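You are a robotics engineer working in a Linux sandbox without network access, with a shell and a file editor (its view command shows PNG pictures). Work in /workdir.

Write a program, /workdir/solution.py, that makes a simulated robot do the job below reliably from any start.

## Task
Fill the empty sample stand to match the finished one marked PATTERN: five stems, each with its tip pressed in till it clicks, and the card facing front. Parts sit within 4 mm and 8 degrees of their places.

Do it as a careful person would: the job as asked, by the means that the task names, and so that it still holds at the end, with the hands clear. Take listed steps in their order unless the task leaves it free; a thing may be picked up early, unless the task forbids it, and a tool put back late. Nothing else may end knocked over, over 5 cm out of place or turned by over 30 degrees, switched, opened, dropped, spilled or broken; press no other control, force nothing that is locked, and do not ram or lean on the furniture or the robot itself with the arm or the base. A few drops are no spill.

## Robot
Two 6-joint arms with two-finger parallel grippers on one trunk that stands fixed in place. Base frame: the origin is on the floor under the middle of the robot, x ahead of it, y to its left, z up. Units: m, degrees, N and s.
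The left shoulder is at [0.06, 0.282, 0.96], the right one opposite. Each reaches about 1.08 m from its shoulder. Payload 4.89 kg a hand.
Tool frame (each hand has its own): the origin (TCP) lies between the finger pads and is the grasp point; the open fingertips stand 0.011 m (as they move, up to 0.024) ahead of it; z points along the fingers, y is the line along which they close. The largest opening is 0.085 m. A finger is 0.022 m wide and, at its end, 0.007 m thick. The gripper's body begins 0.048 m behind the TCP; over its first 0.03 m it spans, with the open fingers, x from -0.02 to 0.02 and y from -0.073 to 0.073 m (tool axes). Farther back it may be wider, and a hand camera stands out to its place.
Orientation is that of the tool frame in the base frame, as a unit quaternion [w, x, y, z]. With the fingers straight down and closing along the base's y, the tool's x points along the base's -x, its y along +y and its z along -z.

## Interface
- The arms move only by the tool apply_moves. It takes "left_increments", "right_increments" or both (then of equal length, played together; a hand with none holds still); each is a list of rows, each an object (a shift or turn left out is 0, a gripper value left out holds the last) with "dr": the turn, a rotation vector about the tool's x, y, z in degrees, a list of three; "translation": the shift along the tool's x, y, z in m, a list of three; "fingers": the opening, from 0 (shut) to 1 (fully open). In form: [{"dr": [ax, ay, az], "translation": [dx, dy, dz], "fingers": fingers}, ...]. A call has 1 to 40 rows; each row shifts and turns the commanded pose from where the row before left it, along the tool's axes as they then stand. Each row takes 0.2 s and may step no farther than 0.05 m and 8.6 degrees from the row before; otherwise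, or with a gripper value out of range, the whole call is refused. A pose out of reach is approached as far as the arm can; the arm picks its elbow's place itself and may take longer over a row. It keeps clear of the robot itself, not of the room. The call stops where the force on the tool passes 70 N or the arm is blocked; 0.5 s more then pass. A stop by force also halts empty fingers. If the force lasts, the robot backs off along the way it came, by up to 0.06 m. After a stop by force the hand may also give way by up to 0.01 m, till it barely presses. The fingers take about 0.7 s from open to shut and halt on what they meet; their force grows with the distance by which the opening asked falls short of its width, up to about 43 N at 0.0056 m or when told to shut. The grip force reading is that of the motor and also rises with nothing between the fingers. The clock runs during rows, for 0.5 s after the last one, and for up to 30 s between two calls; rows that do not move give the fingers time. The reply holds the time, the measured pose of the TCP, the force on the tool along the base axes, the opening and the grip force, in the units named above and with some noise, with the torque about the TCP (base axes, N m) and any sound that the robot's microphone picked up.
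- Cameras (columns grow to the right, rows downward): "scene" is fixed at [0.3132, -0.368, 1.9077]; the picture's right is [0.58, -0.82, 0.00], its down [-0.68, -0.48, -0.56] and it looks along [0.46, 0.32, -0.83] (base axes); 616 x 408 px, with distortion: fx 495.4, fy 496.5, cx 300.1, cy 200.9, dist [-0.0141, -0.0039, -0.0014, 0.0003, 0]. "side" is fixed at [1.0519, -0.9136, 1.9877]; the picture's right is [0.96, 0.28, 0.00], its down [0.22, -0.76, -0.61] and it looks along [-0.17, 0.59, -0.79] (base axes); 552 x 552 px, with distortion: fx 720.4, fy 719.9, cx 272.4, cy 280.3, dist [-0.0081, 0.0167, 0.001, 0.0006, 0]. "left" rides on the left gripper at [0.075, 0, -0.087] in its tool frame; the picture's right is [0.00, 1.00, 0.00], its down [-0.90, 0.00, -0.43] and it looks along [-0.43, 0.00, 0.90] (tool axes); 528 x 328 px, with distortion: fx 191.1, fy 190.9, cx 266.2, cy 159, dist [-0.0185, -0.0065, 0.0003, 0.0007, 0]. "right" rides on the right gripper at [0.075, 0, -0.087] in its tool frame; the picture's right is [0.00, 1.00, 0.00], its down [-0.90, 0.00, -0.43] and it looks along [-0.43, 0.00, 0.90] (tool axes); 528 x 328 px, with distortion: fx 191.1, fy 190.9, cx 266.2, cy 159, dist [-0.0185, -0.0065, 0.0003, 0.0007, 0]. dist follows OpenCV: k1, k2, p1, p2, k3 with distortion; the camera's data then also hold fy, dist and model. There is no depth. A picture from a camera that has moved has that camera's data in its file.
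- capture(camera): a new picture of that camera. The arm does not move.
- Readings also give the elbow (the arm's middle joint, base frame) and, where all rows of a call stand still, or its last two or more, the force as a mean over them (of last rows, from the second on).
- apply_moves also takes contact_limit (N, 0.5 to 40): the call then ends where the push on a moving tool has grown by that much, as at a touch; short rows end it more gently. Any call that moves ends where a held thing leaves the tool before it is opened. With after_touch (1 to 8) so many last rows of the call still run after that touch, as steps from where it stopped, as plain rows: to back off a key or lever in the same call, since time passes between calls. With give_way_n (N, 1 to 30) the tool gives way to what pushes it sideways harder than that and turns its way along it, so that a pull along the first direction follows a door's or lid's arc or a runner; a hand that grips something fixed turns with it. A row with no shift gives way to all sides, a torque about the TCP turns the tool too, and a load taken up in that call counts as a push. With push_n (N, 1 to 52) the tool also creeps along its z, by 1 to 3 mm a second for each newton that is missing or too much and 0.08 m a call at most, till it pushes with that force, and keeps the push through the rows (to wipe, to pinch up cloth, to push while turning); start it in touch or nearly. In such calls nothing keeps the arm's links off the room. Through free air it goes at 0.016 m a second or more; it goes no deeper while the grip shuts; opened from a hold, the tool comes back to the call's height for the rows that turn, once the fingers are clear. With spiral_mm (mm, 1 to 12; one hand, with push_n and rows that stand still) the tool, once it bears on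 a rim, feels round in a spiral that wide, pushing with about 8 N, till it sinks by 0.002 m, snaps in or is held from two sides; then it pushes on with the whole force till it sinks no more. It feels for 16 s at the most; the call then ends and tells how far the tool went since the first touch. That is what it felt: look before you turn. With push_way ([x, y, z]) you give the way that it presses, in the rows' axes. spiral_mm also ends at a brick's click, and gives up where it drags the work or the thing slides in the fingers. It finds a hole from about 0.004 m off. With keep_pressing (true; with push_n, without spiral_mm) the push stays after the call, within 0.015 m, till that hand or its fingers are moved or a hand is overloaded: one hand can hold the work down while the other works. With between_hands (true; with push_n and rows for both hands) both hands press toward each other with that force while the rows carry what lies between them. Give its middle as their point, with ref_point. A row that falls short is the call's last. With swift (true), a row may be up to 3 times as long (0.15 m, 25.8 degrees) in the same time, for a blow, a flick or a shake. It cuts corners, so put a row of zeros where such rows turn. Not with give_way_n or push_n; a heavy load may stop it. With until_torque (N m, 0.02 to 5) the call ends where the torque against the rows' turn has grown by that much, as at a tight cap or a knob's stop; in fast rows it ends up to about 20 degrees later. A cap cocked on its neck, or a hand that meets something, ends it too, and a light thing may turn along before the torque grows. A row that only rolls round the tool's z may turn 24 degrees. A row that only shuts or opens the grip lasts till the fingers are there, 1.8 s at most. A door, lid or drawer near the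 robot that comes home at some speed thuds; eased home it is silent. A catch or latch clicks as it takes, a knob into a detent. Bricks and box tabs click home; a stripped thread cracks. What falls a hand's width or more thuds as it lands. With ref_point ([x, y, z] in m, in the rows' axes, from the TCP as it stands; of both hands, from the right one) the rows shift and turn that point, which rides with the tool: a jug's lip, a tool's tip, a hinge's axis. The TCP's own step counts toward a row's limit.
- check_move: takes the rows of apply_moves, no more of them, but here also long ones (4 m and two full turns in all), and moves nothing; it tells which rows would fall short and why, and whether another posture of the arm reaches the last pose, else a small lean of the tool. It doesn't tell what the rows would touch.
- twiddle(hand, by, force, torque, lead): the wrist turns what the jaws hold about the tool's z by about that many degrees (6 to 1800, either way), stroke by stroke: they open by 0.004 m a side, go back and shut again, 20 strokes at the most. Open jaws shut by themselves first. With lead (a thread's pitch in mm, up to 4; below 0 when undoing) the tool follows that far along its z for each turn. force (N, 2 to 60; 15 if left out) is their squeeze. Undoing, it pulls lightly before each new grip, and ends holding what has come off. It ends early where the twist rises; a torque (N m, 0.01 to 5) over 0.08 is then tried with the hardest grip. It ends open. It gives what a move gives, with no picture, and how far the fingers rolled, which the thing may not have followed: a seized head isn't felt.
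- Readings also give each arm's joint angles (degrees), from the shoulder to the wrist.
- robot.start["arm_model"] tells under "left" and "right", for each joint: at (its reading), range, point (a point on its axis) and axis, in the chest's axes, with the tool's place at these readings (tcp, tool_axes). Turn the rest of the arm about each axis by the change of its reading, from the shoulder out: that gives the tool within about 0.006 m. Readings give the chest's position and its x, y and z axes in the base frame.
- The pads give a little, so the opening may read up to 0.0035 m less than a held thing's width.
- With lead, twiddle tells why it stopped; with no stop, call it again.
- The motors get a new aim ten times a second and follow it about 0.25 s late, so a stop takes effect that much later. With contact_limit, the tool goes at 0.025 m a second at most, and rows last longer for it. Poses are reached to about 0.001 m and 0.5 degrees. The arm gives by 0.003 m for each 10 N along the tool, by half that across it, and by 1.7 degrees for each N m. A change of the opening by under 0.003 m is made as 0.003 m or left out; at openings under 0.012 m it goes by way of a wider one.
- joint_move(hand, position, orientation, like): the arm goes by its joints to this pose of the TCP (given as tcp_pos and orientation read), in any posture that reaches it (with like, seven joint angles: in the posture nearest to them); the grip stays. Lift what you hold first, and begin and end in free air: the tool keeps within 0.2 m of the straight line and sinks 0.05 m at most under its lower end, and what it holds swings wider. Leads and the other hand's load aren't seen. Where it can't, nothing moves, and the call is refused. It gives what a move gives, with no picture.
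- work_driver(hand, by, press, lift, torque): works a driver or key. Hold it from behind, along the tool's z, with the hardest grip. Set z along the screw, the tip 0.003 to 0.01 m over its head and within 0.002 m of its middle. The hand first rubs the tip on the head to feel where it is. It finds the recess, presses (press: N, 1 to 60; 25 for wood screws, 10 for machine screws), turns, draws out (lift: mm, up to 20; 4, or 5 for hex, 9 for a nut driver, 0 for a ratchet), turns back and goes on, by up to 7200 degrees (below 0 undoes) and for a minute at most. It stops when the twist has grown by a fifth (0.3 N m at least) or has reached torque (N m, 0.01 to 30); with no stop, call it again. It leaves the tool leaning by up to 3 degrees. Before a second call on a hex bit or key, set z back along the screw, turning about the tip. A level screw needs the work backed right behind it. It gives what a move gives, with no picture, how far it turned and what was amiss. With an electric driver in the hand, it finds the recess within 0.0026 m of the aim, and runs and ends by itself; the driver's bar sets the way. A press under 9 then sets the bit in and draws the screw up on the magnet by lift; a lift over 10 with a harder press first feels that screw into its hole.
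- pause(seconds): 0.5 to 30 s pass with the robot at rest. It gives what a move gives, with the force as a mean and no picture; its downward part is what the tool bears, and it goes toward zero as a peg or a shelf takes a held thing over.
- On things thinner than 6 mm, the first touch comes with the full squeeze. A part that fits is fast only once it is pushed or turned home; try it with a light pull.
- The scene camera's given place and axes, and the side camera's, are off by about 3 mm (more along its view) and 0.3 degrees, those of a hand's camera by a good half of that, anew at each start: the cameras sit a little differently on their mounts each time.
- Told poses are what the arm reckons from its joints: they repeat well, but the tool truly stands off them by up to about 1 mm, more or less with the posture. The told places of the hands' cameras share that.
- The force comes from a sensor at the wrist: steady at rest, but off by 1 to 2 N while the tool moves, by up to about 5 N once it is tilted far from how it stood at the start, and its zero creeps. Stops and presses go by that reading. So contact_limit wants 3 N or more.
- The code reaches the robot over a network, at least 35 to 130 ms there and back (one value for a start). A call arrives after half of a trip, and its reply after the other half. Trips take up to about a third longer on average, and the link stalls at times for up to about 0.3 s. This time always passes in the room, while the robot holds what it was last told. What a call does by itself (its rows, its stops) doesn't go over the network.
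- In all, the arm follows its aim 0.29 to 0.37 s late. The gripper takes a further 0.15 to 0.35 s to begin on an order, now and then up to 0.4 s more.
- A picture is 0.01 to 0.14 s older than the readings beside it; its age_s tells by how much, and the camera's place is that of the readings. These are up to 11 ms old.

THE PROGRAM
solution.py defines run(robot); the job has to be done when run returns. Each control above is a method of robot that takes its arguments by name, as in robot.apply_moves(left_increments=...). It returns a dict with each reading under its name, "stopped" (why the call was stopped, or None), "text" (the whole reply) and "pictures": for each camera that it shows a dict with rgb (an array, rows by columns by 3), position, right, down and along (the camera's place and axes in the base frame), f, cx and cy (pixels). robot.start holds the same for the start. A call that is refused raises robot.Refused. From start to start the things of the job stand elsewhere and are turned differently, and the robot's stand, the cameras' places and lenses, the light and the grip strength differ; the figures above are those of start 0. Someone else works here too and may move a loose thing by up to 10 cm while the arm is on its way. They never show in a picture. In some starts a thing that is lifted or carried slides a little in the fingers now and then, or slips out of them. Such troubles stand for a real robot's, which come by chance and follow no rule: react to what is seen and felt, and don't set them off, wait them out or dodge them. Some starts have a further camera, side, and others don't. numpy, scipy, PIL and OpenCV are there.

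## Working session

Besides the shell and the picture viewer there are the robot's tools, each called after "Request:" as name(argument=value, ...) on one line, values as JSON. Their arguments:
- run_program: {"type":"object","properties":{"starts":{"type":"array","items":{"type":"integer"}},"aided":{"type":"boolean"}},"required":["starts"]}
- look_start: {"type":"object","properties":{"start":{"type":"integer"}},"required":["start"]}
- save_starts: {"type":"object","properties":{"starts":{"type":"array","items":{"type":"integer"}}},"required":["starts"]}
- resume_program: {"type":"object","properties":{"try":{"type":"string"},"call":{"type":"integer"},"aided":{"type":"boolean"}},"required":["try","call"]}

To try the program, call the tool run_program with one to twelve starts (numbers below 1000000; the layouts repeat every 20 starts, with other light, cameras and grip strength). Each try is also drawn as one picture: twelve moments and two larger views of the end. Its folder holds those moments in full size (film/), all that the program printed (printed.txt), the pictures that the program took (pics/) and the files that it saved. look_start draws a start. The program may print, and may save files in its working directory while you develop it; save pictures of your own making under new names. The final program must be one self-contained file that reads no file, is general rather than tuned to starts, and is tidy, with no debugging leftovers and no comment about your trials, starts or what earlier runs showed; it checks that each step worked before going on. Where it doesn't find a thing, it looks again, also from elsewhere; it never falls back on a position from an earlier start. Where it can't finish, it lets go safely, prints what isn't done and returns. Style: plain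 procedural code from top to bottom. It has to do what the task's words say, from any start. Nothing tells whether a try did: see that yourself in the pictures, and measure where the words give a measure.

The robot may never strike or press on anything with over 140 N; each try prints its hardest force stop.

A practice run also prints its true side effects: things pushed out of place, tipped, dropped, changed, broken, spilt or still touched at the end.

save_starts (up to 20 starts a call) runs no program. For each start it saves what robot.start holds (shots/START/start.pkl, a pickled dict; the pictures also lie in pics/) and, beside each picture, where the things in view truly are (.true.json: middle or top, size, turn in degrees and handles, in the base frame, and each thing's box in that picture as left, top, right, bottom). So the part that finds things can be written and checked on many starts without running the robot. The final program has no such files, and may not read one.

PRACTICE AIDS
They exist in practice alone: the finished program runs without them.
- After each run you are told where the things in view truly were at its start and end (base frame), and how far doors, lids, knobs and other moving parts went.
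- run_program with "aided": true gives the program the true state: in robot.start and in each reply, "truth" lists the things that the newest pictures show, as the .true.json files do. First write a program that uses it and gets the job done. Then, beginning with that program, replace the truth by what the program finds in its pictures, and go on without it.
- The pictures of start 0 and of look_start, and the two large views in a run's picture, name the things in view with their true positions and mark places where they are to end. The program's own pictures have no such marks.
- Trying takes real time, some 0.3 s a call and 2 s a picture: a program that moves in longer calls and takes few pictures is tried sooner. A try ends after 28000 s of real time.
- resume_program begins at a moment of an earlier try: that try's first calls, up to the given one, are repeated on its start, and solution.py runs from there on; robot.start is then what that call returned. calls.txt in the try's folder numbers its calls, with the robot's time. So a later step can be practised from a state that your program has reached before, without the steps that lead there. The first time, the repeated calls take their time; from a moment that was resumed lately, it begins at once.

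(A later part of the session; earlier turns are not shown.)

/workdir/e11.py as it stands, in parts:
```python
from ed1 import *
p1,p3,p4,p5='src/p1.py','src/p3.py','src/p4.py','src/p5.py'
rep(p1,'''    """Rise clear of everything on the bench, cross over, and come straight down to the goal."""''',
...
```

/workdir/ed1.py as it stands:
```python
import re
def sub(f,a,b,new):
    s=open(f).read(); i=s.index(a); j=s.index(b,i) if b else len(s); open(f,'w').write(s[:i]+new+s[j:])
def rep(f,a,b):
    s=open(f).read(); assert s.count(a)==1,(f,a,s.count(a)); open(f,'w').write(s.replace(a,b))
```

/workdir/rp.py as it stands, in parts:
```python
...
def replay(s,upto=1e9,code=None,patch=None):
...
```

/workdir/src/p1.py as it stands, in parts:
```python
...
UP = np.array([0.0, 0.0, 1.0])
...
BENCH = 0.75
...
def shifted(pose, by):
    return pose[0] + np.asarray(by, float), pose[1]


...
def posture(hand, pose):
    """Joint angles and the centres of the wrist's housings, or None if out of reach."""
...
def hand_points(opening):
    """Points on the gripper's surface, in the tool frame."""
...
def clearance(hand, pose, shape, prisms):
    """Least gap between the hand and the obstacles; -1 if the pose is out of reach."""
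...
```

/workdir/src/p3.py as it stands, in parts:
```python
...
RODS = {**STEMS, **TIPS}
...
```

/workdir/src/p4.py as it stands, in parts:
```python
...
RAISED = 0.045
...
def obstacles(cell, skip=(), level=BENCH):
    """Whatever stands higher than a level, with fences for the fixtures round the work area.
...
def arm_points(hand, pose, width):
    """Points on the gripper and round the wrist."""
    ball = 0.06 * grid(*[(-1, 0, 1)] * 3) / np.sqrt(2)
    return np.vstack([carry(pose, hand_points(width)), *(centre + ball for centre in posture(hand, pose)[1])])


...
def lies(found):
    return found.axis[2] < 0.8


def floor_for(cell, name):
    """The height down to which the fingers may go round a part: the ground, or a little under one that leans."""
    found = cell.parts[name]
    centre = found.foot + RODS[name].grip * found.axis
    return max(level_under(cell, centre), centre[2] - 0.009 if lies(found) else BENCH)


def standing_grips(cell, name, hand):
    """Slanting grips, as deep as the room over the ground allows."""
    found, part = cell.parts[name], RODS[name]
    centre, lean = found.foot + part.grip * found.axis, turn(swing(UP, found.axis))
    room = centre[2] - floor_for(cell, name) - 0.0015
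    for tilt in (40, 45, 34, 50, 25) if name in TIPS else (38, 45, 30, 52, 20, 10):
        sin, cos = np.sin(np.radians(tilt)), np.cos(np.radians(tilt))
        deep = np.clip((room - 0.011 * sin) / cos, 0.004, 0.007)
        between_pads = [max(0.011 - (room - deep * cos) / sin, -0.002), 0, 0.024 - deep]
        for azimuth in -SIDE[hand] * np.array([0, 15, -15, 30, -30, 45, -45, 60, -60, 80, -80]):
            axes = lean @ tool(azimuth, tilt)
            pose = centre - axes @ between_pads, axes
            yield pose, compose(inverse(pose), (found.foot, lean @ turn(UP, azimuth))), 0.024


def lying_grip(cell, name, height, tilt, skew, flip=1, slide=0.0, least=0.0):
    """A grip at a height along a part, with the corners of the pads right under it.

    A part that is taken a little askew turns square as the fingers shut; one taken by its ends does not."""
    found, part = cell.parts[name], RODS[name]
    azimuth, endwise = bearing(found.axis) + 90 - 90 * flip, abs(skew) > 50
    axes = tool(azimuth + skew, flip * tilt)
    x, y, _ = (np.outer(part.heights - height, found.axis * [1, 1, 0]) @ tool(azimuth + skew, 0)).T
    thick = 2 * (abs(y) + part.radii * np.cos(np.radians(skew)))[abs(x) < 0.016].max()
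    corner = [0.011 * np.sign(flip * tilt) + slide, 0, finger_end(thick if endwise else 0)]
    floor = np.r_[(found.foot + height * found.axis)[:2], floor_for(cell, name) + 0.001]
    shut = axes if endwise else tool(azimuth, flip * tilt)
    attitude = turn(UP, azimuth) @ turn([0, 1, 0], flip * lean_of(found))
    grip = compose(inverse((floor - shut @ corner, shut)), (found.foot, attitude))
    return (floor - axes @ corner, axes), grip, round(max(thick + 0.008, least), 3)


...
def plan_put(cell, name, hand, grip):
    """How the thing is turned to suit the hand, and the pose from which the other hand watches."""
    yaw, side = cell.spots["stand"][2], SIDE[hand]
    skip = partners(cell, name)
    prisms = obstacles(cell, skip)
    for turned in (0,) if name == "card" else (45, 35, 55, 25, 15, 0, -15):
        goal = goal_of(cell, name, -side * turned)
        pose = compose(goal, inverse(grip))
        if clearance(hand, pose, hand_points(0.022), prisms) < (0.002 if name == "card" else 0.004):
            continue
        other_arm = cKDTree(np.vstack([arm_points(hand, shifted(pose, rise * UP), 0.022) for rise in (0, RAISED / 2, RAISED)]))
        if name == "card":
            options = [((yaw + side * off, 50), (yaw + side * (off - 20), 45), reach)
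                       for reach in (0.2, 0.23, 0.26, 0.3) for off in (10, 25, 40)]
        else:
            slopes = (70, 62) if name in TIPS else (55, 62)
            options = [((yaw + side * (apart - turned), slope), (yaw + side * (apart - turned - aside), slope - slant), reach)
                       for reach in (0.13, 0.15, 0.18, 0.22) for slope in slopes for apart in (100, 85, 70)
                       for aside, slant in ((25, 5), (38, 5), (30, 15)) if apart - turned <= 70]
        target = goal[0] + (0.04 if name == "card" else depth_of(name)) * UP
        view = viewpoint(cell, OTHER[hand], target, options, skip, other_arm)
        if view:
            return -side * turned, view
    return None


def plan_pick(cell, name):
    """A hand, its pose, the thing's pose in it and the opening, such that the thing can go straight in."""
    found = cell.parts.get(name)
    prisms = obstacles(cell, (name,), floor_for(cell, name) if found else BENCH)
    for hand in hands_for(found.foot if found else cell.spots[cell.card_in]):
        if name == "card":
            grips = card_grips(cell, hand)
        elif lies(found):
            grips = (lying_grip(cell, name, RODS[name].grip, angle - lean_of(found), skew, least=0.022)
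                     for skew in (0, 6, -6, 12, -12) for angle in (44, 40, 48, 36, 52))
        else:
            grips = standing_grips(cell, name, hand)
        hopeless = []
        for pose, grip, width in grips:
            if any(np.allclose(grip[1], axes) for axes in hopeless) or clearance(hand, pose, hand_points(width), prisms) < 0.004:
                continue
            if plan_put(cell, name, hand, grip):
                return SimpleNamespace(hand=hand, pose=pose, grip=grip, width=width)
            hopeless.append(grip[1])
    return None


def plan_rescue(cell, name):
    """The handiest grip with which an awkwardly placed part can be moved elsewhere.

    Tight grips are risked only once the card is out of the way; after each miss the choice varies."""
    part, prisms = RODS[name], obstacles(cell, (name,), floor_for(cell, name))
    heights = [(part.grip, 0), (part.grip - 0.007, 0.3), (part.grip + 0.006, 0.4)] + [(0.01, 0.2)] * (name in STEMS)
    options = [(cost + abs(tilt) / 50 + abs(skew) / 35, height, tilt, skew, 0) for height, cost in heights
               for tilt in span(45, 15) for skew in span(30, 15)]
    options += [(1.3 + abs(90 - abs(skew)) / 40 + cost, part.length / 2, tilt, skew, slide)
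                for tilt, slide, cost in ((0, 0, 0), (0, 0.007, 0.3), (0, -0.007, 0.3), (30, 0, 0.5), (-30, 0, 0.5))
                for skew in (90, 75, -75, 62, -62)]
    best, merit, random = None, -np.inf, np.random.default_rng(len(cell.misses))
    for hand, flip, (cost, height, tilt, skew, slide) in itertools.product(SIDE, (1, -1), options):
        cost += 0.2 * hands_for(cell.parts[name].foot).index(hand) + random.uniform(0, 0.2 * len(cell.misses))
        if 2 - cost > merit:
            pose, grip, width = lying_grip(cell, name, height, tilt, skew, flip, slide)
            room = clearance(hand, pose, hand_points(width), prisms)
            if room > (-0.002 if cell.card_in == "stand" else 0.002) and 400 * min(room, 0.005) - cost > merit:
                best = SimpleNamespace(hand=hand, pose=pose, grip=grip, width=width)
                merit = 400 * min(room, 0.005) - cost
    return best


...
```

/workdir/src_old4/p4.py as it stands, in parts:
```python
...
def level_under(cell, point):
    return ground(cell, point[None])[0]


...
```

```bash
cd /workdir; cat src/p5*.py
```

```text
# ---------------------------------------------------------------- looking round

SEEN = 0.24
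SURE, FAIR = 1.05, 0.75


def holds(cell, hand):
    return cell.held is not None and cell.held.hand == hand


def look_from(cell, hand, pose, fingers=FULL_OPENING):
    park(cell, OTHER[hand])
    if holds(cell, hand):
        pose, fingers = shifted(pose, 0.07 * UP), None
    travel(cell, hand, within_reach(hand, pose), fingers)
    return take(cell, hand)


def first_look(cell):
    """Calibrate the hands' cameras, find the stands and boards roughly, and choose where to survey them from."""
    pics = []
    for hand, ys in (("left", (0.08, 0.3)), ("right", (-0.16, -0.4))):
        pics += [look_from(cell, hand, (np.array([0.58, y, 0.98]), tool(0, 15))) for y in ys]
        calibrate(cell, hand, pics[-2:])
    spots = {}
    for name, look in LOOKS.items():
        spots[name], score = best_spot(pics, look, spots.values(), (0.74, 0), 0.55)
        note("first", name, spots[name], score)
    back = max(spots["tip board"][0] + 0.04, spots["pattern"][0] + 0.005) + 0.07
    cell.spots, cell.area = spots, (back - 0.28, back, spots["tip board"][1] - 0.25, spots["pattern"][1] + 0.2)
    for hand, ys in (("left", (spots["pattern"][1] + 0.02, spots["stand"][1] + 0.06)),
                     ("right", spots["tip board"][1] + np.array([0.09, -0.11]))):
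        rows = [(back - 0.22, 0.91, 25), (back - 0.1, 0.92, 10 if back > 0.9 else 0)]
        for y, way in zip(ys, (1, -1)):
            cell.stations += [(hand, (np.array([x, y, z]), tool(0, tilt))) for x, z, tilt in rows[::way]]


def update_spots(cell, pics):
    stocked = not cell.sockets or any(name in STEMS and found.nest in range(5) for name, found in cell.parts.items())
    for name, look in LOOKS.items():
        spot, score = cell.spots[name], 0
        if {"tip board": cell.card_in == name, "stem board": stocked}.get(name, True):
            others = [other for key, other in cell.spots.items() if key != name]
            spot, score = best_spot(pics, look, others, spot, 0.13)
        nearest = sorted(pics, key=lambda pic: np.linalg.norm(pic.eye[:2] - spot[:2] + [0.08, 0]))[:3]
        cell.spots[name], support = fit_spot(cell, nearest, name, spot)
        note("spot", name, cell.spots[name], score, support)


def read_pattern(cell, pics):
    sockets = holes(cell, "pattern", SOCKETS)
    places = {**assign(pics, STEMS, sockets), **assign(pics, TIPS, sockets + TIP_SEAT)}
    note("pattern", [(name[:3], *found) for name, found in places.items()])
    cell.sockets = {name: index for name, (index, _) in places.items()}


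def look_at(cell, target, options, hands=None):
    """A picture of a point from close by, or None if no free hand can get a view of it."""
    options = list(options)
    for hand in hands or hands_for(target):
        pose = None if holds(cell, hand) else viewpoint(cell, hand, target, options)
        if pose:
            return look_from(cell, hand, pose, WATCH_OPENING)
    return None


def look_round(cell, point):
    """Pictures of a point from above and from both sides."""
    above = [(0, 10), (0, -12), (90, 15), (-90, 15), (0, 0), (0, 30), (45, 30), (-45, 30)]
    aside = [[(side * azimuth, slope) for slope in (38, 28) for azimuth in (60, 90, 30, 120, 150, 0)] for side in (1, -1)]
    pics = []
    for lines in (above, *aside):
        lines = [line for line in lines if all(tool(*line)[:, 2] @ unit(point - pic.eye) < 0.92 for pic in pics)]
        pic = look_at(cell, point, close_views(lines), [pics[0].hand, OTHER[pics[0].hand]] if pics else None)
        pics += [pic] if pic else []
    return pics


def at_goal(cell, name):
    return name in cell.parts and cell.parts[name].nest == 5 + cell.sockets[name]


def done(cell, name):
    if name == "card":
        return cell.card_in == "stand"
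    return at_goal(cell, name) and (name in STEMS or name in cell.pressed)


def lost(cell):
    """The parts whose places are not known.  A tip that is pressed in goes with its stem."""
    return [name for name in RODS if name not in cell.parts and not (cell.held and cell.held.name == name)
            and not (name in cell.pressed and not done(cell, stem_for(cell, name)))]


def doubt(cell, point):
    """How much it counts against a point that the fingers have shut on nothing there."""
    return 0.2 * sum(np.linalg.norm(point - miss) < 0.015 for miss in cell.misses)


def inspect(cell, point):
    """Look closely at a point and note the lost parts that are surely there.  Returns the doubtful fits."""
    pics, fits = look_round(cell, point + 0.008 * UP), []
    while pics and lost(cell):
        views = [close_up(pic, point + 0.01 * UP) for pic in screened(pics, known_parts(cell))]
        fits = [(name, identify(cell, views, name, point)) for name in lost(cell)]
        for name, found in fits:
            found.score -= doubt(cell, middle_of(name, found)) + 0.2 * (len(pics) == 1)
        name, found = max(fits, key=lambda entry: entry[1].score)
        note("fits", len(pics), [(key[:3], fitted.score) for key, fitted in fits], name, middle_of(name, found), found.axis, found.nest)
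        if found.score < SURE:
            return fits
        cell.parts[name] = found
    return []


def search(cell, pics, records):
    """Look closely at the likeliest places for the lost parts, then at the rear and the front of the bench."""
    front, back, right, left = cell.area
    checked, doubtful = [], []
    for rows in ((), (back - 0.025, front + 0.07)):
        if rows and lost(cell):
            points = grid(rows, np.arange(right + 0.08, left - 0.1, 0.16), [BENCH + 0.02])
            pics = [look_at(cell, point, close_views([(0, 5), (0, -10), (0, 20)], [0.2]))
                    for point in points[np.argsort(points[:, 1])]]
            pics = [pic for pic in pics if pic]
            records = [scenery(cell, pic) for pic in pics]
        if not (pics and lost(cell)):
            break
        chances = len(lost(cell)) + 3
        ranked = [(score - doubt(cell, point), point) for score, point in suspects(cell, pics, records, lost(cell))]
        note("suspects", [np.r_[score, point[:2]] for score, point in ranked[:6]])
        for score, point in sorted(ranked, key=lambda entry: -entry[0]):
            if chances and lost(cell) and score > 0.3 and all(np.hypot(*(point - other)[:2]) > 0.02 for other in checked):
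                chances -= 1
                checked.append(point)
                doubtful += inspect(cell, point)
    for name, found in sorted(doubtful, key=lambda entry: -entry[1].score):
        if name in lost(cell) and found.score > FAIR:
            cell.parts[name] = found


def survey(cell):
    """Look over the bench: where the stands, boards and parts are, and what is in place."""
    if not cell.spots:
        first_look(cell)
    pics = [look_from(cell, *station) for station in cell.stations]
    update_spots(cell, pics)
    if not cell.sockets:
        measure_area(cell, pics)
        read_pattern(cell, pics)
        for names in (STEMS, TIPS):
            feet = nests(cell, next(iter(names)))[:5]
            cell.parts.update({name: place(feet[nest], nest=nest) for name, (nest, _) in assign(pics, names, feet).items()})
    note("card", [card_shows(pics, card_pose(name, cell.spots[name])) for name in ("tip board", "stand")])
    standing = {name: in_nest(cell, pics, name, found.nest) for name, found in cell.parts.items() if found.nest is not None}
    note("standing", [(name[:3], found.score) for name, found in standing.items()])
    cell.parts = {name: found for name, found in {**cell.parts, **standing}.items() if found.score > SEEN}
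    if not cell.held:
        cell.records = cell.records or [scenery(cell, pic) for pic in pics]
        search(cell, pics, cell.records)
        if not lost(cell):
            cell.records = screened(pics, known_parts(cell), 4)


# ---------------------------------------------------------------- picking up

def sight_part(cell, pic, name):
    """Measure a part's place in a picture taken from close over it.  Returns how far it was off."""
    old = cell.parts.pop(name)
    if old.nest is None:
        found = settle([close_up(pic, middle_of(name, old))], name, old)
        seen = found.score > FAIR - 0.1
    else:
        steps = grid(span(0.004, 0.001), span(0.006, 0.0005), [0])
        shifts = steps @ turn(UP, bearing(old.foot - pic.eye)).T
        scores = match([pic], name, old.foot + shifts, UP)
        edges = edge_scores([pic], rod_bodies(name, old.foot, UP), shifts)
        best = np.argmax(scores + edges - abs(steps) @ [80, 15, 0])
        found = place(old.foot + shifts[best], UP, scores[best], old.nest)
        seen = found.score > SEEN
    note("sight", name, found.score, (found.foot - old.foot) * 1000)
    draw("sight", [pic], lambda pic: rod_bodies(name, found.foot, found.axis), found.foot)
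    if not seen:
        cell.misses.append(middle_of(name, old))
        raise Setback(f"the {name} is no longer where it was")
    cell.parts[name] = found
    return np.linalg.norm(found.foot - old.foot) + 0.02 * np.linalg.norm(found.axis - old.axis)


def sight_card(cell, pic):
    old = cell.spots[cell.card_in]
    spot, support = fit_spot(cell, [pic], cell.card_in, old, 0.005)
    note("sight card", support, spot - old)
    if support < 0.35:
        raise Setback("the card is no longer where it was")
    cell.spots[cell.card_in] = spot
    return np.linalg.norm(spot[:2] - old[:2])


def hover(cell, plan):
    """Bring the open hand over the place where it is to grip."""
    prisms, shape = obstacles(cell), hand_points(HOVER_OPENING)
    poses = [within_reach(plan.hand, shifted(plan.pose, high * UP)) for high in (0.04, 0.06, 0.08, 0.1, 0.12)]
    park(cell, OTHER[plan.hand])
    pose = next((pose for pose in poses if clearance(plan.hand, pose, shape, prisms) > 0.008), poses[-1])
    if not travel(cell, plan.hand, pose, max(HOVER_OPENING, plan.width)):
        raise Setback(f"the {plan.hand} hand fell short of its goal")


def approach(cell, name, planner):
    """Hover over a thing and look at it till its place is certain.  Returns the plan for gripping it."""
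    plan, certain = planner(cell, name), False
    for _ in range(4):
        if plan is None:
            return None
        hover(cell, plan)
        if certain:
            return plan
        pic = take(cell, plan.hand)
        certain = (sight_card(cell, pic) if name == "card" else sight_part(cell, pic, name)) < 0.004
        old, plan = plan, planner(cell, name)
        if (plan and plan.hand == old.hand and np.linalg.norm(plan.pose[0] - old.pose[0]) < 0.012
                and np.trace(plan.pose[1].T @ old.pose[1]) > 2.93):
            return plan
    raise Setback(f"the {name} could not be made out clearly")


def feel_down(cell, hand, drop):
    """Lower the hand gently.  Returns True if it touched something on the way."""
    return move(cell, hand, shifted(cell.aim[hand], -drop * UP), step=0.002, touch=3.5)


def rise(cell, hand, by):
    move(cell, hand, shifted(cell.aim[hand], by * UP), step=0.005, rest=3)


def grasp(cell, name, plan):
    """Go down round a thing and shut the fingers.  Returns the force reading of the free hand."""
    hand = plan.hand
    high = shifted(plan.pose, (cell.aim[hand][0][2] - plan.pose[0][2]) * UP)
    move(cell, hand, within_reach(hand, high), fingers=plan.width, rest=3)
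    free = load(cell, hand)
    down = [within_reach(hand, pose) for pose in poses_between(hand, high, shifted(plan.pose, 0.008 * UP), 0.01)]
    touched = move(cell, hand, *down, step=0.005, touch=6) or feel_down(cell, hand, 0.008)
    short = measured(cell, hand)[0][2] - plan.pose[0][2]
    note("pick", name, hand, touched, short * 1000)
    found = cell.parts.pop(name, None)
    cell.pressed.discard(name)
    if touched:
        rise(cell, hand, 0.0012)
    width = set_fingers(cell, hand, 0) if short < 0.003 else 0
    note("width", width * 1000)
    if not EMPTY < width < plan.width - 0.005:
        cell.misses += [middle_of(name, found)] if found else []
        set_fingers(cell, hand, plan.width)
        raise Setback(f"the fingers did not get hold of the {name}")
    cell.held = SimpleNamespace(name=name, hand=hand, grip=plan.grip, planned=plan.grip)
    return free


def pick(cell, name, plan):
    free = grasp(cell, name, plan)
    if name == "card":
        cell.card_in = None
    rise(cell, plan.hand, 0.01)
    note("lift", load(cell, plan.hand) - free)
    if name != "card" and load(cell, plan.hand) < free - 2.5:
        rise(cell, plan.hand, -0.0095)
        release(cell)
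        raise Setback(f"the {name} sticks in its board")
    rise(cell, plan.hand, 0.015)


# ---------------------------------------------------------------- putting down

def release(cell):
    hand, cell.held = cell.held.hand, None
    set_fingers(cell, hand, max(opening(cell, hand) + 0.012, 0.022))


def lay_down(cell):
    """Lay the held stem or tip on the bench, and see how it comes to lie."""
    hand, (pose, point) = cell.held.hand, plan_lay(cell)
    park(cell, OTHER[hand])
    travel(cell, hand, shifted(pose, 0.04 * UP))
    feel_down(cell, hand, 0.048)
    rise(cell, hand, 0.001)
    release(cell)
    rise(cell, hand, 0.02)
    inspect(cell, point)


def nudged(pose, numbers):
    return pose[0] + numbers[:3], turn(numbers[3:6]) @ pose[1]


def sight_goal(cell, pics, turned):
    """Measure the held thing's goal in the two hands' pictures.

    Returns it, and the shift that brings the watching camera into register with the holder's."""
    name = cell.held.name
    if name in TIPS:
        stem, steps = stem_for(cell, name), span(0.005, 0.001)
        seat, axes = goal_of(cell, name, turned)
        shifts = grid(steps, steps, [0])
        colours = np.mean([match([pic], stem, seat - TIP_SEAT + shifts, UP) for pic in pics], 0)
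        best = np.argmax(colours + edge_scores(pics, rod_bodies(stem, seat - TIP_SEAT, UP), shifts))
        goal, score, spread = (seat + shifts[best], axes), colours[best], (0.5, 0.5, 0.01)
        bodies = rod_bodies(stem, goal[0] - TIP_SEAT, UP)
    else:
        cell.spots["stand"], score = fit_spot(cell, pics, "stand", cell.spots["stand"], 0.004)
        goal, spread = goal_of(cell, name, turned), (0.2, 0.2, 0.5)
        bodies = bodies_of(cell, "stand", cell.spots["stand"])
        if name in STEMS:
            bodies = [holes(cell, "stand", lathe((18.8, 9.9), at=SOCKETS[cell.sockets[stem], :2] * 1000))
                      for stem in STEMS if not done(cell, stem) and abs(cell.sockets[stem] - cell.sockets[name]) < 2]
    bodies = [local(goal, body) for body in bodies]

    def model(numbers, pic):
        return [carry(nudged(goal, numbers), body) + numbers[6:] * (pic is pics[1]) for body in bodies]

    numbers, support = fit(pics, model, np.zeros(9), (0.002, 0.002, 0.001, *spread, 0.001, 0.001, 0.001),
                           (3, 2, 1.5, 1.5), 0.04)
    note("goal", name, score, support, numbers[:3] * 1000, numbers[3:6], numbers[6:] * 1000)
    draw("goal", pics, lambda pic: model(numbers, pic), goal[0])
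    if score < 0.15:
        raise Setback(f"the place for the {name} is no longer where it was")
    return (goal[0] + numbers[:3], turn(UP, numbers[5]) @ goal[1]), numbers[6:]


def sight_held(cell, own, others):
    """Measure the held thing's pose in the hand.  Returns how far that moves its foot.

    own are the holding hand's pictures, others the changes that the watching hand sees."""
    name, planned, pads_centre = cell.held.name, cell.held.planned, np.array([0, 0, 0.019])
    shifts = grid(span(0.009, 0.001), [0], span(0.009, 0.001))
    trials = []
    for angle in span(20, 4):
        swung = turn([0, 1, 0], angle)
        trial = pads_centre + swung @ (planned[0] - pads_centre), swung @ planned[1]
        scores = -12 * np.linalg.norm(shifts, axis=1) - 0.012 * abs(angle)
        for views, weight in ((own, 1), (others, 0.5)):
            for view in views:
                pose, moves = compose(view.holder, trial), shifts @ view.holder[1].T
                scores += weight * edge_scores([view], [carry(pose, body) for body in SHAPES[name]], moves) / len(views)
                if views is others and name in RODS:
                    scores += 0.6 * np.tanh(cover_scores(view, name, pose, moves) / (40 if name in TIPS else 200)) / len(views)
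        trials.append((scores.max(), angle, shifted(trial, shifts[scores.argmax()])))
    score, angle, trial = max(trials)

    def grip_for(numbers):
        return compose(trial, (numbers[:3], turn(numbers[3:])))

    def model(numbers, view):
        return [carry(compose(view.holder, grip_for(numbers)), body) for body in SHAPES[name]]

    spread = (0.001, 0.001, 0.001, 2, 2, 1 if name == "card" else 0.01)
    numbers, support = fit(own + others, model, np.zeros(6), spread, (2.5, 2, 1.5, 1.5))
    old, cell.held.grip = cell.held.grip, grip_for(numbers)
    note("held", name, score, angle, support, local(planned, cell.held.grip[0]) * 1000,
         Rotation.from_matrix(planned[1].T @ cell.held.grip[1]).as_rotvec(degrees=True))
    draw("held", [own[-1], others[-1]], lambda view: model(numbers, view), carry(own[-1].holder, cell.held.grip[0]))
    return np.linalg.norm(cell.held.grip[0] - old[0])


def over_goal(cell, goal, gap):
    """The hand's pose that holds the thing so far above the mouth of its goal."""
    return compose(shifted(goal, (depth_of(cell.held.name) + gap) * UP), inverse(cell.held.grip))


def hold_over(cell, goal, gap):
    name, hand, pose = cell.held.name, cell.held.hand, over_goal(cell, goal, gap)
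    if clearance(hand, pose, hand_points(0.01), obstacles(cell, partners(cell, name))) < 0:
        raise Setback(f"the {name} has turned too far in the fingers")
    move(cell, hand, shifted(pose, 0.004 * UP), pose, step=0.015, rest=2)


def line_up(cell, turned):
    """Measure the goal while the hand is raised, then the held thing as it comes down.  Returns the goal."""
    name, hand = cell.held.name, cell.held.hand
    first, empty = take(cell, hand), take(cell, OTHER[hand])
    goal, register = sight_goal(cell, [first, empty], turned)
    first.holder, own, others = first.pose, [first], []
    stem = rod_bodies(stem_for(cell, name), goal[0] - TIP_SEAT, UP) if name in TIPS else []
    for gap in (0.016, 0.008, 0.012, 0.008):
        hold_over(cell, goal, gap)
        near, far = take(cell, hand), take(cell, OTHER[hand])
        near.holder = far.holder = near.pose
        far.eye = far.eye - register
        side = np.sign(local(near.pose, far.eye)[1])
        finger = [body for body in finger_bodies(near.pose, opening(cell, hand))
                  if side * local(near.pose, body)[:, 1].mean() > -0.002]
        own += screened([near], stem)
        others += screened([far if name == "card" else changes(far, empty)], stem + finger)
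        if sight_held(cell, own, others) < 0.0006 and len(others) > 1:
            break
    return goal


def above_goal(cell, goal):
    """How far the held thing still is above its goal."""
    return compose(measured(cell, cell.held.hand), cell.held.grip)[0][2] - goal[0][2]


def feel_round(cell, hand):
    """Let the held thing feel round for its hole under a light push."""
    cell.reading = cell.robot.apply_moves(**{hand + "_increments": [{}, {}]}, push_n=5, spiral_mm=4,
                                          push_way=(-UP @ cell.aim[hand][1]).tolist())
    cell.aim[hand] = measured(cell, hand)
    move(cell, hand)


def lower_in(cell, goal):
    """Lower the held stem or card.  Tells whether it went "in", stood on the "rim" or met "air"."""
    hand = cell.held.hand
    touched = feel_down(cell, hand, above_goal(cell, goal) + 0.006)
    note("lower", touched, above_goal(cell, goal) * 1000)
    if touched and cell.held.name in STEMS and above_goal(cell, goal) > 0.0055:
        before = measured(cell, hand)[0]
        feel_round(cell, hand)
        note("spiral", cell.reading["stopped"], above_goal(cell, goal) * 1000, (measured(cell, hand)[0] - before) * 1000)
    return "air" if not touched else "in" if above_goal(cell, goal) < 0.0055 else "rim"


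def press_in(cell, goal):
    """Press the held tip down in small steps.  Tells whether it went "in", stood on the "rim" or met "air".

    A shank that has found the bore sinks as the push grows; one that stands on the rim does not.
    Only a tip that has clicked counts as pressed."""
    hand, met, cell.clicked = cell.held.hand, None, False
    free = load(cell, hand)
    feel_down(cell, hand, max(above_goal(cell, goal) - 0.005, 0))
    for _ in range(24):
        move(cell, hand, shifted(cell.aim[hand], -0.0012 * UP), rest=2)
        push, left = load(cell, hand) - free, above_goal(cell, goal)
        note("press", push, left * 1000, cell.clicked)
        if cell.clicked:
            rise(cell, hand, max(0.0006 * push - 0.001, 0.001))
            cell.pressed.add(cell.held.name)
            return "in"
        if met is None and push > 2:
            met = left
        if left < -0.002 if met is None else push > (8 if met - left < 0.0012 else 24) or met - left > 0.009:
            break
    if met is None or met < 0.001:
        return "air"
    return "in" if met - left > 0.0025 else "rim"


def feel_for(cell, goal):
    """Try the likeliest places round the goal in turn.  Returns True once the held thing is in."""
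    name, hand = cell.held.name, cell.held.hand
    offsets = grid(span(0.0072, 0.0004), span(0.004, 0.0004), [0])
    apart = np.linalg.norm(offsets[:, None] - offsets, axis=-1)
    belief = (1 + ((offsets / [0.002, 0.0012, 1]) ** 2).sum(1)) ** -2.0
    for _ in range(6):
        best = np.argmax((apart < 0.001) @ belief)
        hold_over(cell, shifted(goal, goal[1] @ offsets[best]), 0.004)
        note("peck", offsets[best, :2] * 1000)
        outcome = press_in(cell, goal) if name in TIPS else lower_in(cell, goal)
        if outcome == "in":
            return True
        belief[apart[best] < (0.0037 if outcome == "air" else 0.001)] *= 0.03
        rise(cell, hand, depth_of(name) + 0.007 - min(above_goal(cell, goal), depth_of(name)))
    return False


def leave_in(cell, goal):
    """Let go of the held thing at its goal."""
    name = cell.held.name
    release(cell)
    if name == "card":
        cell.card_in = "stand"
    elif name in STEMS or name in cell.pressed:
        cell.parts[name] = place(goal[0], nest=5 + cell.sockets[name])
    else:
        raise Setback(f"the {name} has not clicked")


def put(cell):
    name, hand = cell.held.name, cell.held.hand
    plan = plan_put(cell, name, hand, cell.held.grip)
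    if plan is None:
        raise Setback(f"the {name} can't be brought to its place as it is held")
    turned, view = plan
    park(cell, OTHER[hand])
    if not travel(cell, hand, over_goal(cell, goal_of(cell, name, turned), RAISED)):
        raise Setback(f"the {hand} hand fell short of its goal")
    travel(cell, OTHER[hand], view, WATCH_OPENING)
    for _ in range(2):
        goal = line_up(cell, turned)
        if feel_for(cell, goal):
            leave_in(cell, goal)
            park(cell, OTHER[hand])
            return
        hold_over(cell, goal, RAISED)
    raise Setback(f"the {name} would not go in")


# ---------------------------------------------------------------- the job

def unfinished(cell):
    """What is still to do, in order: stems, tips, card; of each kind, first what has strayed onto the stand."""
    def rank(name):
        stray = name in cell.parts and distance(cell.parts[name].foot[None] * [1, 1, 0],
                                                [prism(cell.spots["stand"], *STAND_BOXES[0])]) < 0.01
        return name in TIPS, not stray, cell.sockets.get(name, 0)

    return [name for name in [*sorted(RODS, key=rank), "card"] if not done(cell, name)]


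def ready(cell, name):
    if name == "card":
        return cell.card_in == "tip board"
    return name in cell.parts and (name in STEMS or done(cell, stem_for(cell, name)))


def fit_in(cell, name):
    """Bring a thing to its place, first laying it elsewhere if it lies awkwardly."""
    plan = approach(cell, name, plan_pick)
    if plan is None and name != "card" and lies(cell.parts[name]):
        rescue = approach(cell, name, plan_rescue)
        if rescue:
            pick(cell, name, rescue)
            lay_down(cell)
            plan = approach(cell, name, plan_pick) if name in cell.parts else None
    if plan and name in TIPS and at_goal(cell, name):
        grasp(cell, name, plan)
        press_in(cell, goal_of(cell, name))
        leave_in(cell, goal_of(cell, name))
    elif plan:
        pick(cell, name, plan)
        put(cell)


def withdraw(cell):
    for hand in sorted(SIDE, key=lambda hand: -cell.aim[hand][0][2]):
        park(cell, hand)


def run(robot):
    cell = SimpleNamespace(robot=robot, reading=robot.start, aim={}, mounts={}, lens_shift={}, white={}, held=None,
                           clicked=False, area=(0.70, 0.77, -0.45, 0.45), spots={}, parts={}, sockets={},
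                           stations=[], records=[], misses=[], pressed=set(), card_in="tip board")
    for hand in SIDE:
        pose, raw = measured(cell, hand), robot.start["pictures"][hand]
        cell.aim[hand], cell.lens_shift[hand], cell.white[hand] = pose, np.zeros(3), np.float32([200] * 3)
        cell.mounts[hand] = local(pose, raw["position"]), np.array([raw["right"], raw["down"], raw["along"]]) @ pose[1]
    tries = dict.fromkeys([*RODS, "card"], 0)
    for _ in range(30):
        try:
            if cell.held and cell.held.name in RODS:
                lay_down(cell)
            withdraw(cell)
            survey(cell)
            if cell.held:
                put(cell)
            left = [name for name in unfinished(cell) if tries[name] < 6]
            if not left:
                break
            for name in sorted(left, key=lambda name: (name == "card", tries[name] > 1)):
                tries[name] += 1
                if ready(cell, name):
                    fit_in(cell, name)
        except (Setback, robot.Refused) as trouble:
            print("Setback:", trouble)
            note("SETBACK", trouble)
    withdraw(cell)
    print("Not done: " + ", ".join(unfinished(cell)) if unfinished(cell) else "The stand matches the pattern.")
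```

```bash
cd /workdir; cp -r src src_old6; cp solution.py sol030.py; cat rp.py; echo ------; cat t37.py; echo ------; cat ev.py; echo ------; cat pk.py; ls runs | tail -12; df -h . | tail -1
```

```text
"""replay a logged run offline"""
from dv import *
import os,sys
np.set_printoptions(precision=3,suppress=True,linewidth=200)
def folder(s):
    return s if isinstance(s,str) and '_' in s and os.path.isdir(s) else os.path.dirname(sorted(glob.glob(f'runs/*_start{s}/notes.txt'))[-1])
def loadlog(s):
    d=folder(s); L=pickle.load(open(d+'/log.pkl','rb'))
    fs=[f for f in sorted(glob.glob(d+'/pics/*.png'),key=lambda f:int(os.path.basename(f).split('_')[0])) if not os.path.basename(f).startswith('000_')]
    i=0
    for n,k,r in L:
        if not isinstance(r,dict): continue
        for c,p in r['pictures'].items():
            if n=='start': f=d+f'/pics/000_{c}.png'
            else: f=fs[i]; i+=1; assert c in f,(f,c)
            p['rgb']=cv2.imread(f)[...,::-1].copy(); p['file']=f
    return L
class Stop(BaseException): pass
class Fake:
    replay=1
    class Refused(Exception): pass
    def __init__(s,L,upto=1e9): s.L=L; s.i=0; s.start=L[0][2]; s.upto=upto
    def __getattr__(s,n):
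        def f(**k):
            s.i+=1
            if s.i>=min(len(s.L),s.upto) or s.L[s.i][0]!=n or set(s.L[s.i][1])!=set(k): print('replay stops at',s.i); raise Stop
            if isinstance(s.L[s.i][2],str): raise s.Refused(s.L[s.i][2])
            return s.L[s.i][2]
        return f
def replay(s,upto=1e9,code=None,patch=None):
    G={}; exec(compile(code or open(folder(s)+'/solution.py').read(),'sol','exec'),G); G['LIMIT']=1e9; S=G['SKETCH']
    def dr(tag,pics,model,at):
        for p in pics:
            im=draw(G,p,model(p),scale=4); big=cv2.resize(p.mask,None,fx=4,fy=4,interpolation=cv2.INTER_NEAREST)
            im[...,2]=np.where(big>0.5,im[...,2],np.maximum(im[...,2],70))
            S.append((len(G['REC'].log)-1,tag,crop(G,p,im,at+0.008*G['UP'],40,4)))
    G['draw']=dr
    if patch: patch(G)
    try: G['run'](Fake(loadlog(s),upto))
    except Stop: pass
    return G
def show(G,sel=lambda i,t:True,cols=4,n=16):
    S=[x for x in G['SKETCH'] if sel(x[0],x[1])][:n]
    sheet([x[2][::-1,::-1] for x in S],cols,'v/a.png',1,['%d %s'%x[:2] for x in S])
------
# first-survey suspects against truth, from recorded runs
from rp import *
import multiprocessing as mp
code=open('solution.py').read()
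def one(d):
    out=[]
    def patch(G):
        def search(cell,pics,records):
            T=G['REC'].truth; L=G['lost'](cell); S=G['suspects'](cell,pics,records,L); s=''
            for sc,p in S[:len(L)+3]:
                e,n=min((np.hypot(*(p-T[TN.get(n,n)]['centre'])[:2]),n) for n in L)
                s+=' %s %.2f(%s)'%(n[:3].upper() if e<0.025 else '---',sc,int(e*1000) if e<0.025 else '%.2f,%.2f'%(p[0]-cell.area[1],p[1]))
            out.append('%s %d:%s'%(d[-3:],len(L),s)); raise Stop
        G['search']=search
    replay(d,code=code,patch=patch); return out
if __name__=='__main__':
    cv2.setNumThreads(1)
    for o in mp.Pool(2).map(one,[d for r in sys.argv[1:] for d in sorted(glob.glob(f'runs/{r}_start*'))],1): print(*o)
------
# events of a run: jumps of things that the hands did not hold, setbacks
from rp import *
NAMES={v:k for k,v in TN.items()}
for d in sorted(glob.glob(f'runs/{sys.argv[1]}_start*')):
    if len(sys.argv)>2 and d.split('start')[1] not in sys.argv[2:]: continue
    L=pickle.load(open(d+'/log.pkl','rb')); N=open(d+'/notes.txt').read().split('\n'); T={}; out=[]; tcp={}
    for i,(n,k,r) in enumerate(L):
        if not isinstance(r,dict): continue
        prev=dict(tcp)
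        for h in('left','right'):
            if h+'_tcp_pos' in r: tcp[h]=(np.array(r[h+'_tcp_pos']),r[h+'_opening'])
        for a,t in things(r).items():
            if not(a in NAMES or a in('mascara brush','silicone tip','steel ball tip','lip brush','tip board','stem board')): continue
            c=np.array(t['centre']); held=any(np.linalg.norm(c-p)<0.065 and 0.001<o<0.013 for p,o in tcp.values())
            if a in T and not held and np.linalg.norm(c-T[a][0])>0.006 and not(T[a][1] and t['tilt']<8 and c[2]>0.775):
                out.append((i,'%s %s %s->%s tilt %d'%('fell' if T[a][1] else 'JUMP',NAMES.get(a,a),T[a][0],c,t['tilt'])))
            T[a]=(c,held)
    out+=[(int(l.split()[0]),l.split(None,1)[1][:80]) for l in N if 'SETBACK' in l or 'END' in l]
    print(d[-3:]); [print('  ',*o) for o in sorted(out)]
------
# crops of captures round a thing's true place: pk.py start:call:name ...
from pv import *
ims=[];tags=[];C={}
for a in sys.argv[1:]:
    s,i,n=a.split(':'); i=int(i); L=C.setdefault(s,None) or loadlog(s); C[s]=L
    T={}
    for j in range(i+1): T.update(things(L[j][2]))
    n=next(k for k in [*RODS,'card'] if k.startswith(n)); t=T.get(TN.get(n,n)) or next(things(r)[TN.get(n,n)] for _,_,r in L[i:] if TN.get(n,n) in things(r))
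    raw=list(L[i][2]['pictures'].values())[0]; p=SimpleNamespace(raw=raw,eye=np.array(raw['position']),axes=np.array([raw['right'],raw['down'],raw['along']]))
    im=cv2.resize(raw['rgb'],None,fx=3,fy=3,interpolation=cv2.INTER_CUBIC); im=np.uint8(255*(im/255)**0.8)
    ims.append(crop(globals(),p,im,t['centre'],52,3)[::-1,::-1]); tags.append('%s:%d'%(s,i))
sheet(ims,4,'v/a.png',1,tags)
029_start156
029_start157
029_start158
029_start159
030_start160
030_start161
030_start163
030_start165
030_start166
030_start177
030_start178
030_start179
/dev/vda        252G  6.0G   76G   8% /
```

```bash
cd /workdir; cat > mkset.py <<'E'
# collect the inputs of look_round / suspects / plan_rescue with the truth, by replay
from rp import *
import multiprocessing as mp, copy
def pack(p):
    w=p.raw['rgb'].reshape(-1,3).sum(0)/p.image.reshape(-1,3).astype(float).sum(0)
    d={k:v for k,v in vars(p).items() if k not in('image','mask','raw')}
    return dict(d=d,w=w,mask=np.packbits(p.mask>0.5),raw={k:v for k,v in p.raw.items() if k!='rgb'})
def snap(cell): return copy.deepcopy({k:v for k,v in vars(cell).items() if k not in('robot','reading','records')})
def one(d):
    out=[]
    def patch(G):
        lr,su,pr=G['look_round'],G['suspects'],G['approach']
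        def T(): return copy.deepcopy(G['REC'].truth)
        def look_round(cell,point):
            pics=lr(cell,point); out.append(dict(kind='inspect',d=d,i=len(G['REC'].log)-1,cell=snap(cell),point=point,pics=[pack(p) for p in pics],lost=G['lost'](cell),T=T(),records=[pack(p) for p in cell.records])); return pics
        def suspects(cell,pics,records,names):
            out.append(dict(kind='suspects',d=d,i=len(G['REC'].log)-1,cell=snap(cell),pics=[pack(p) for p in pics],records=[pack(p) for p in records],lost=names,T=T())); return su(cell,pics,records,names)
        def approach(cell,name,planner):
            if planner is G['plan_rescue']: out.append(dict(kind='rescue',d=d,i=len(G['REC'].log)-1,cell=snap(cell),name=name,T=T()))
            return pr(cell,name,planner)
        G.update(look_round=look_round,suspects=suspects,approach=approach)
    try: replay(d,patch=patch)
    except Exception as e: print(d,repr(e))
    pickle.dump(out,open(d+'/set.pkl','wb')); return d,len(out)
if __name__=='__main__':
    cv2.setNumThreads(1)
    for o in mp.Pool(2).imap_unordered(one,[d for r in sys.argv[1:] for d in sorted(glob.glob(f'runs/{r}*'))],1): print(*o,flush=True)
E
export OMP_NUM_THREADS=1 OPENBLAS_NUM_THREADS=1; nohup python3 mkset.py 030 > mkset.log 2>&1 &
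cat dv.py | head -60; grep -h END runs/030*/notes.txt
```

```text
import pickle,numpy as np,cv2,glob
from lib0 import sheet
import lib0
def sv(s):
    d=pickle.load(open(glob.glob(f'runs/*_start{s}/survey.pkl')[-1],'rb')); return d
def tru(s):
    st,th=lib0.load(s%20); 
    for f in glob.glob(f'runs/*_start{100+s%20}/survey.pkl'):
        d=pickle.load(open(f,'rb'))
        for t in [d['start']['truth']]+[p[4] for p in d['pics']]:
            for x in (t.get('things') if isinstance(t,dict) else t) or []: th.setdefault(x['name'],x)
    return th
def src(*n): return ''.join(open(f'/workdir/src/{i}.py').read() for i in n)
def mkcell(G,d,cal=True):
    from types import SimpleNamespace
    cell=SimpleNamespace(area=(0.70,0.77,-0.45,0.45),spots={},card_in='tip board',reading=d['start'],mounts={},lens_shift={h:np.zeros(3) for h in G['SIDE']},white={h:np.float32([200]*3) for h in G['SIDE']})
    for h in G['SIDE']:
        pose=G['measured'](cell,h); raw=d['startpics'][h]
        cell.mounts[h]=G['local'](pose,raw['position']),np.array([raw['right'],raw['down'],raw['along']])@pose[1]
    pics=[]
    for k,(tag,h,raw,r,t) in enumerate(d['pics']):
        if k==4:
            for hh in G['SIDE']: G['calibrate'](cell,hh,[p for p in pics if p.hand==hh])
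            for n in G['LOOKS']: cell.spots[n],sc=G['best_spot'](pics,G['LOOKS'][n],cell.spots.values(),(0.74,0),0.55)
            back=max(cell.spots['tip board'][0]+0.04,cell.spots['pattern'][0]+0.005)
            cell.area=(back-0.21,back+0.07,cell.spots['tip board'][1]-0.25,cell.spots['pattern'][1]+0.2)
        cell.reading=r; p=G['picture'](cell,h,raw); p.tag=tag; pics.append(p)
    return cell,pics

def logs(s,run='*'):
    return pickle.load(open(sorted(glob.glob(f'runs/{run}_start{s}/log.pkl'))[-1],'rb'))
def things(d):
    t=d.get('truth') if isinstance(d,dict) else None
    return {x['name']:x for x in ((t.get('things') if isinstance(t,dict) else t) or [])} if t else {}
def survey_data(G,s):
    """cell, near pics, survey pics, truth"""
    if s<110:
        cell,p=mkcell(G,sv(s)); return cell,p[:4],p[4:],tru(s)
    L=logs(s,'015'); st=L[0][2]; r=st; T={}; P=[]
    for n,k,d in L:
        for a,b in things(d).items(): T.setdefault(a,b)
        if n=='capture': P.append(('near' if len(P)<4 else 'far',k['camera'],d['pictures'][k['camera']],r,None))
        else: r=d
    cell,p=mkcell(G,{'start':st,'startpics':st['pictures'],'pics':P}); return cell,p[:4],p[4:],T
TN={'pink stem':'pink sample stem','white stem':'white sample stem','blue stem':'blue sample stem','gold stem':'gold sample stem','green stem':'green sample stem','flocked tip':'large flocked tip','pattern':'pattern stand','stand':'empty sample stand','card':'header card'}
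def draw(G,pic,bodies,im=None,col=(0,255,0),scale=3):
    if im is None: im=cv2.resize(pic.raw['rgb'],None,fx=scale,fy=scale,interpolation=cv2.INTER_CUBIC)
    for b in bodies:
        if ((b-pic.eye)@pic.axes[2]).min()<0.005: continue
        q=(G['project'](pic,b)+0.5)*scale-0.5
        cv2.polylines(im,[cv2.convexHull(np.round(q*16).astype(np.int32))],True,col,1,cv2.LINE_AA,4)
    return im
def crop(G,pic,im,pt,r=40,scale=3):
    c=((G['project'](pic,np.array(pt,float))+0.5)*scale).astype(int); r*=scale
    c=np.clip(c,0,[im.shape[1],im.shape[0]])
    im=np.pad(im,((r,r),(r,r),(0,0))); return im[c[1]:c[1]+2*r,c[0]:c[0]+2*r]
839 END real 942.8 cpu 110.3 sim 1946.3
628 END real 708.1 cpu 94.1 sim 1471.7
533 END real 583.8 cpu 57.3 sim 1096.5
660 END real 719.8 cpu 95.3 sim 1464.5
609 END real 696.8 cpu 70.8 sim 1364.1
451 END real 499.3 cpu 48.4 sim 885.6
1070 END real 1149.6 cpu 143.9 sim 2555.6
879 END real 928.2 cpu 113.3 sim 1952.4
```

View /workdir/start0/pics/000_scene.png

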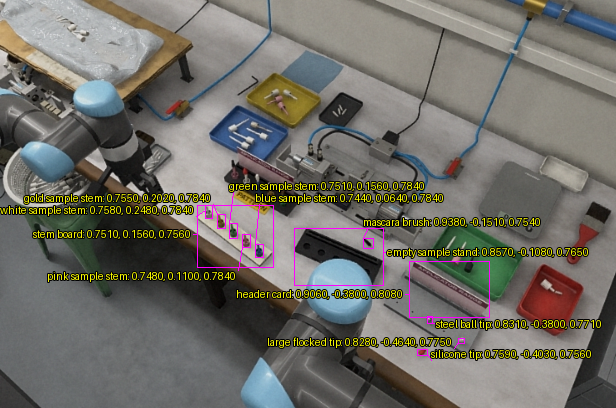

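```bash
cd /workdir; cat > e40.py <<'E'
from ed1 import *
f='src/p4.py'
rep(f,'''        if clearance(hand, pose, hand_points(0.022), prisms) < (0.002 if name == "card" else 0.004):
            continue
        other_arm = cKDTree(np.vstack([arm_points(hand, shifted(pose, rise * UP), 0.022) for rise in (0, RAISED / 2, RAISED)]))
''','''        column = [shifted(pose, rise * UP) for rise in (0, RAISED / 2, RAISED)]
        if not all(posture(hand, stage) for stage in column):
            continue
        if clearance(hand, pose, hand_points(0.022), prisms) < (0.002 if name == "card" else 0.004):
            continue
        other_arm = cKDTree(np.vstack([arm_points(hand, stage, 0.022) for stage in column]))
''')
sub(f,'def floor_for','def standing_grips','''def floor_for(cell, name, height):
    """How far down the fingers may go at a height along a part: to the ground, or a little under one that leans."""
    found = cell.parts[name]
    centre = found.foot + height * found.axis
    return max(level_under(cell, centre), centre[2] - 0.009 if lies(found) else BENCH)


''')
rep(f,'room = centre[2] - floor_for(cell, name) - 0.0015','room = centre[2] - floor_for(cell, name, part.grip) - 0.0015')
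rep(f,'[:2], floor_for(cell, name) + 0.001]','[:2], floor_for(cell, name, height) + 0.001]')
rep(f,'floor_for(cell, name) if found else BENCH)','floor_for(cell, name, RODS[name].grip) if found else BENCH)')
rep(f,'part, prisms = RODS[name], obstacles(cell, (name,), floor_for(cell, name))','''part = RODS[name]
    around = functools.cache(lambda height: obstacles(cell, (name,), floor_for(cell, name, height)))''')
rep(f,'room = clearance(hand, pose, hand_points(width), prisms)','room = clearance(hand, pose, hand_points(width), around(height))')
E
python3 e40.py; python3 --version; sleep 200; cat mkset.log
```

```text
Python 3.13.15
runs/030_start161 36
runs/030_start160 53
runs/030_start163 16
runs/030_start165 37
runs/030_start166 21
```

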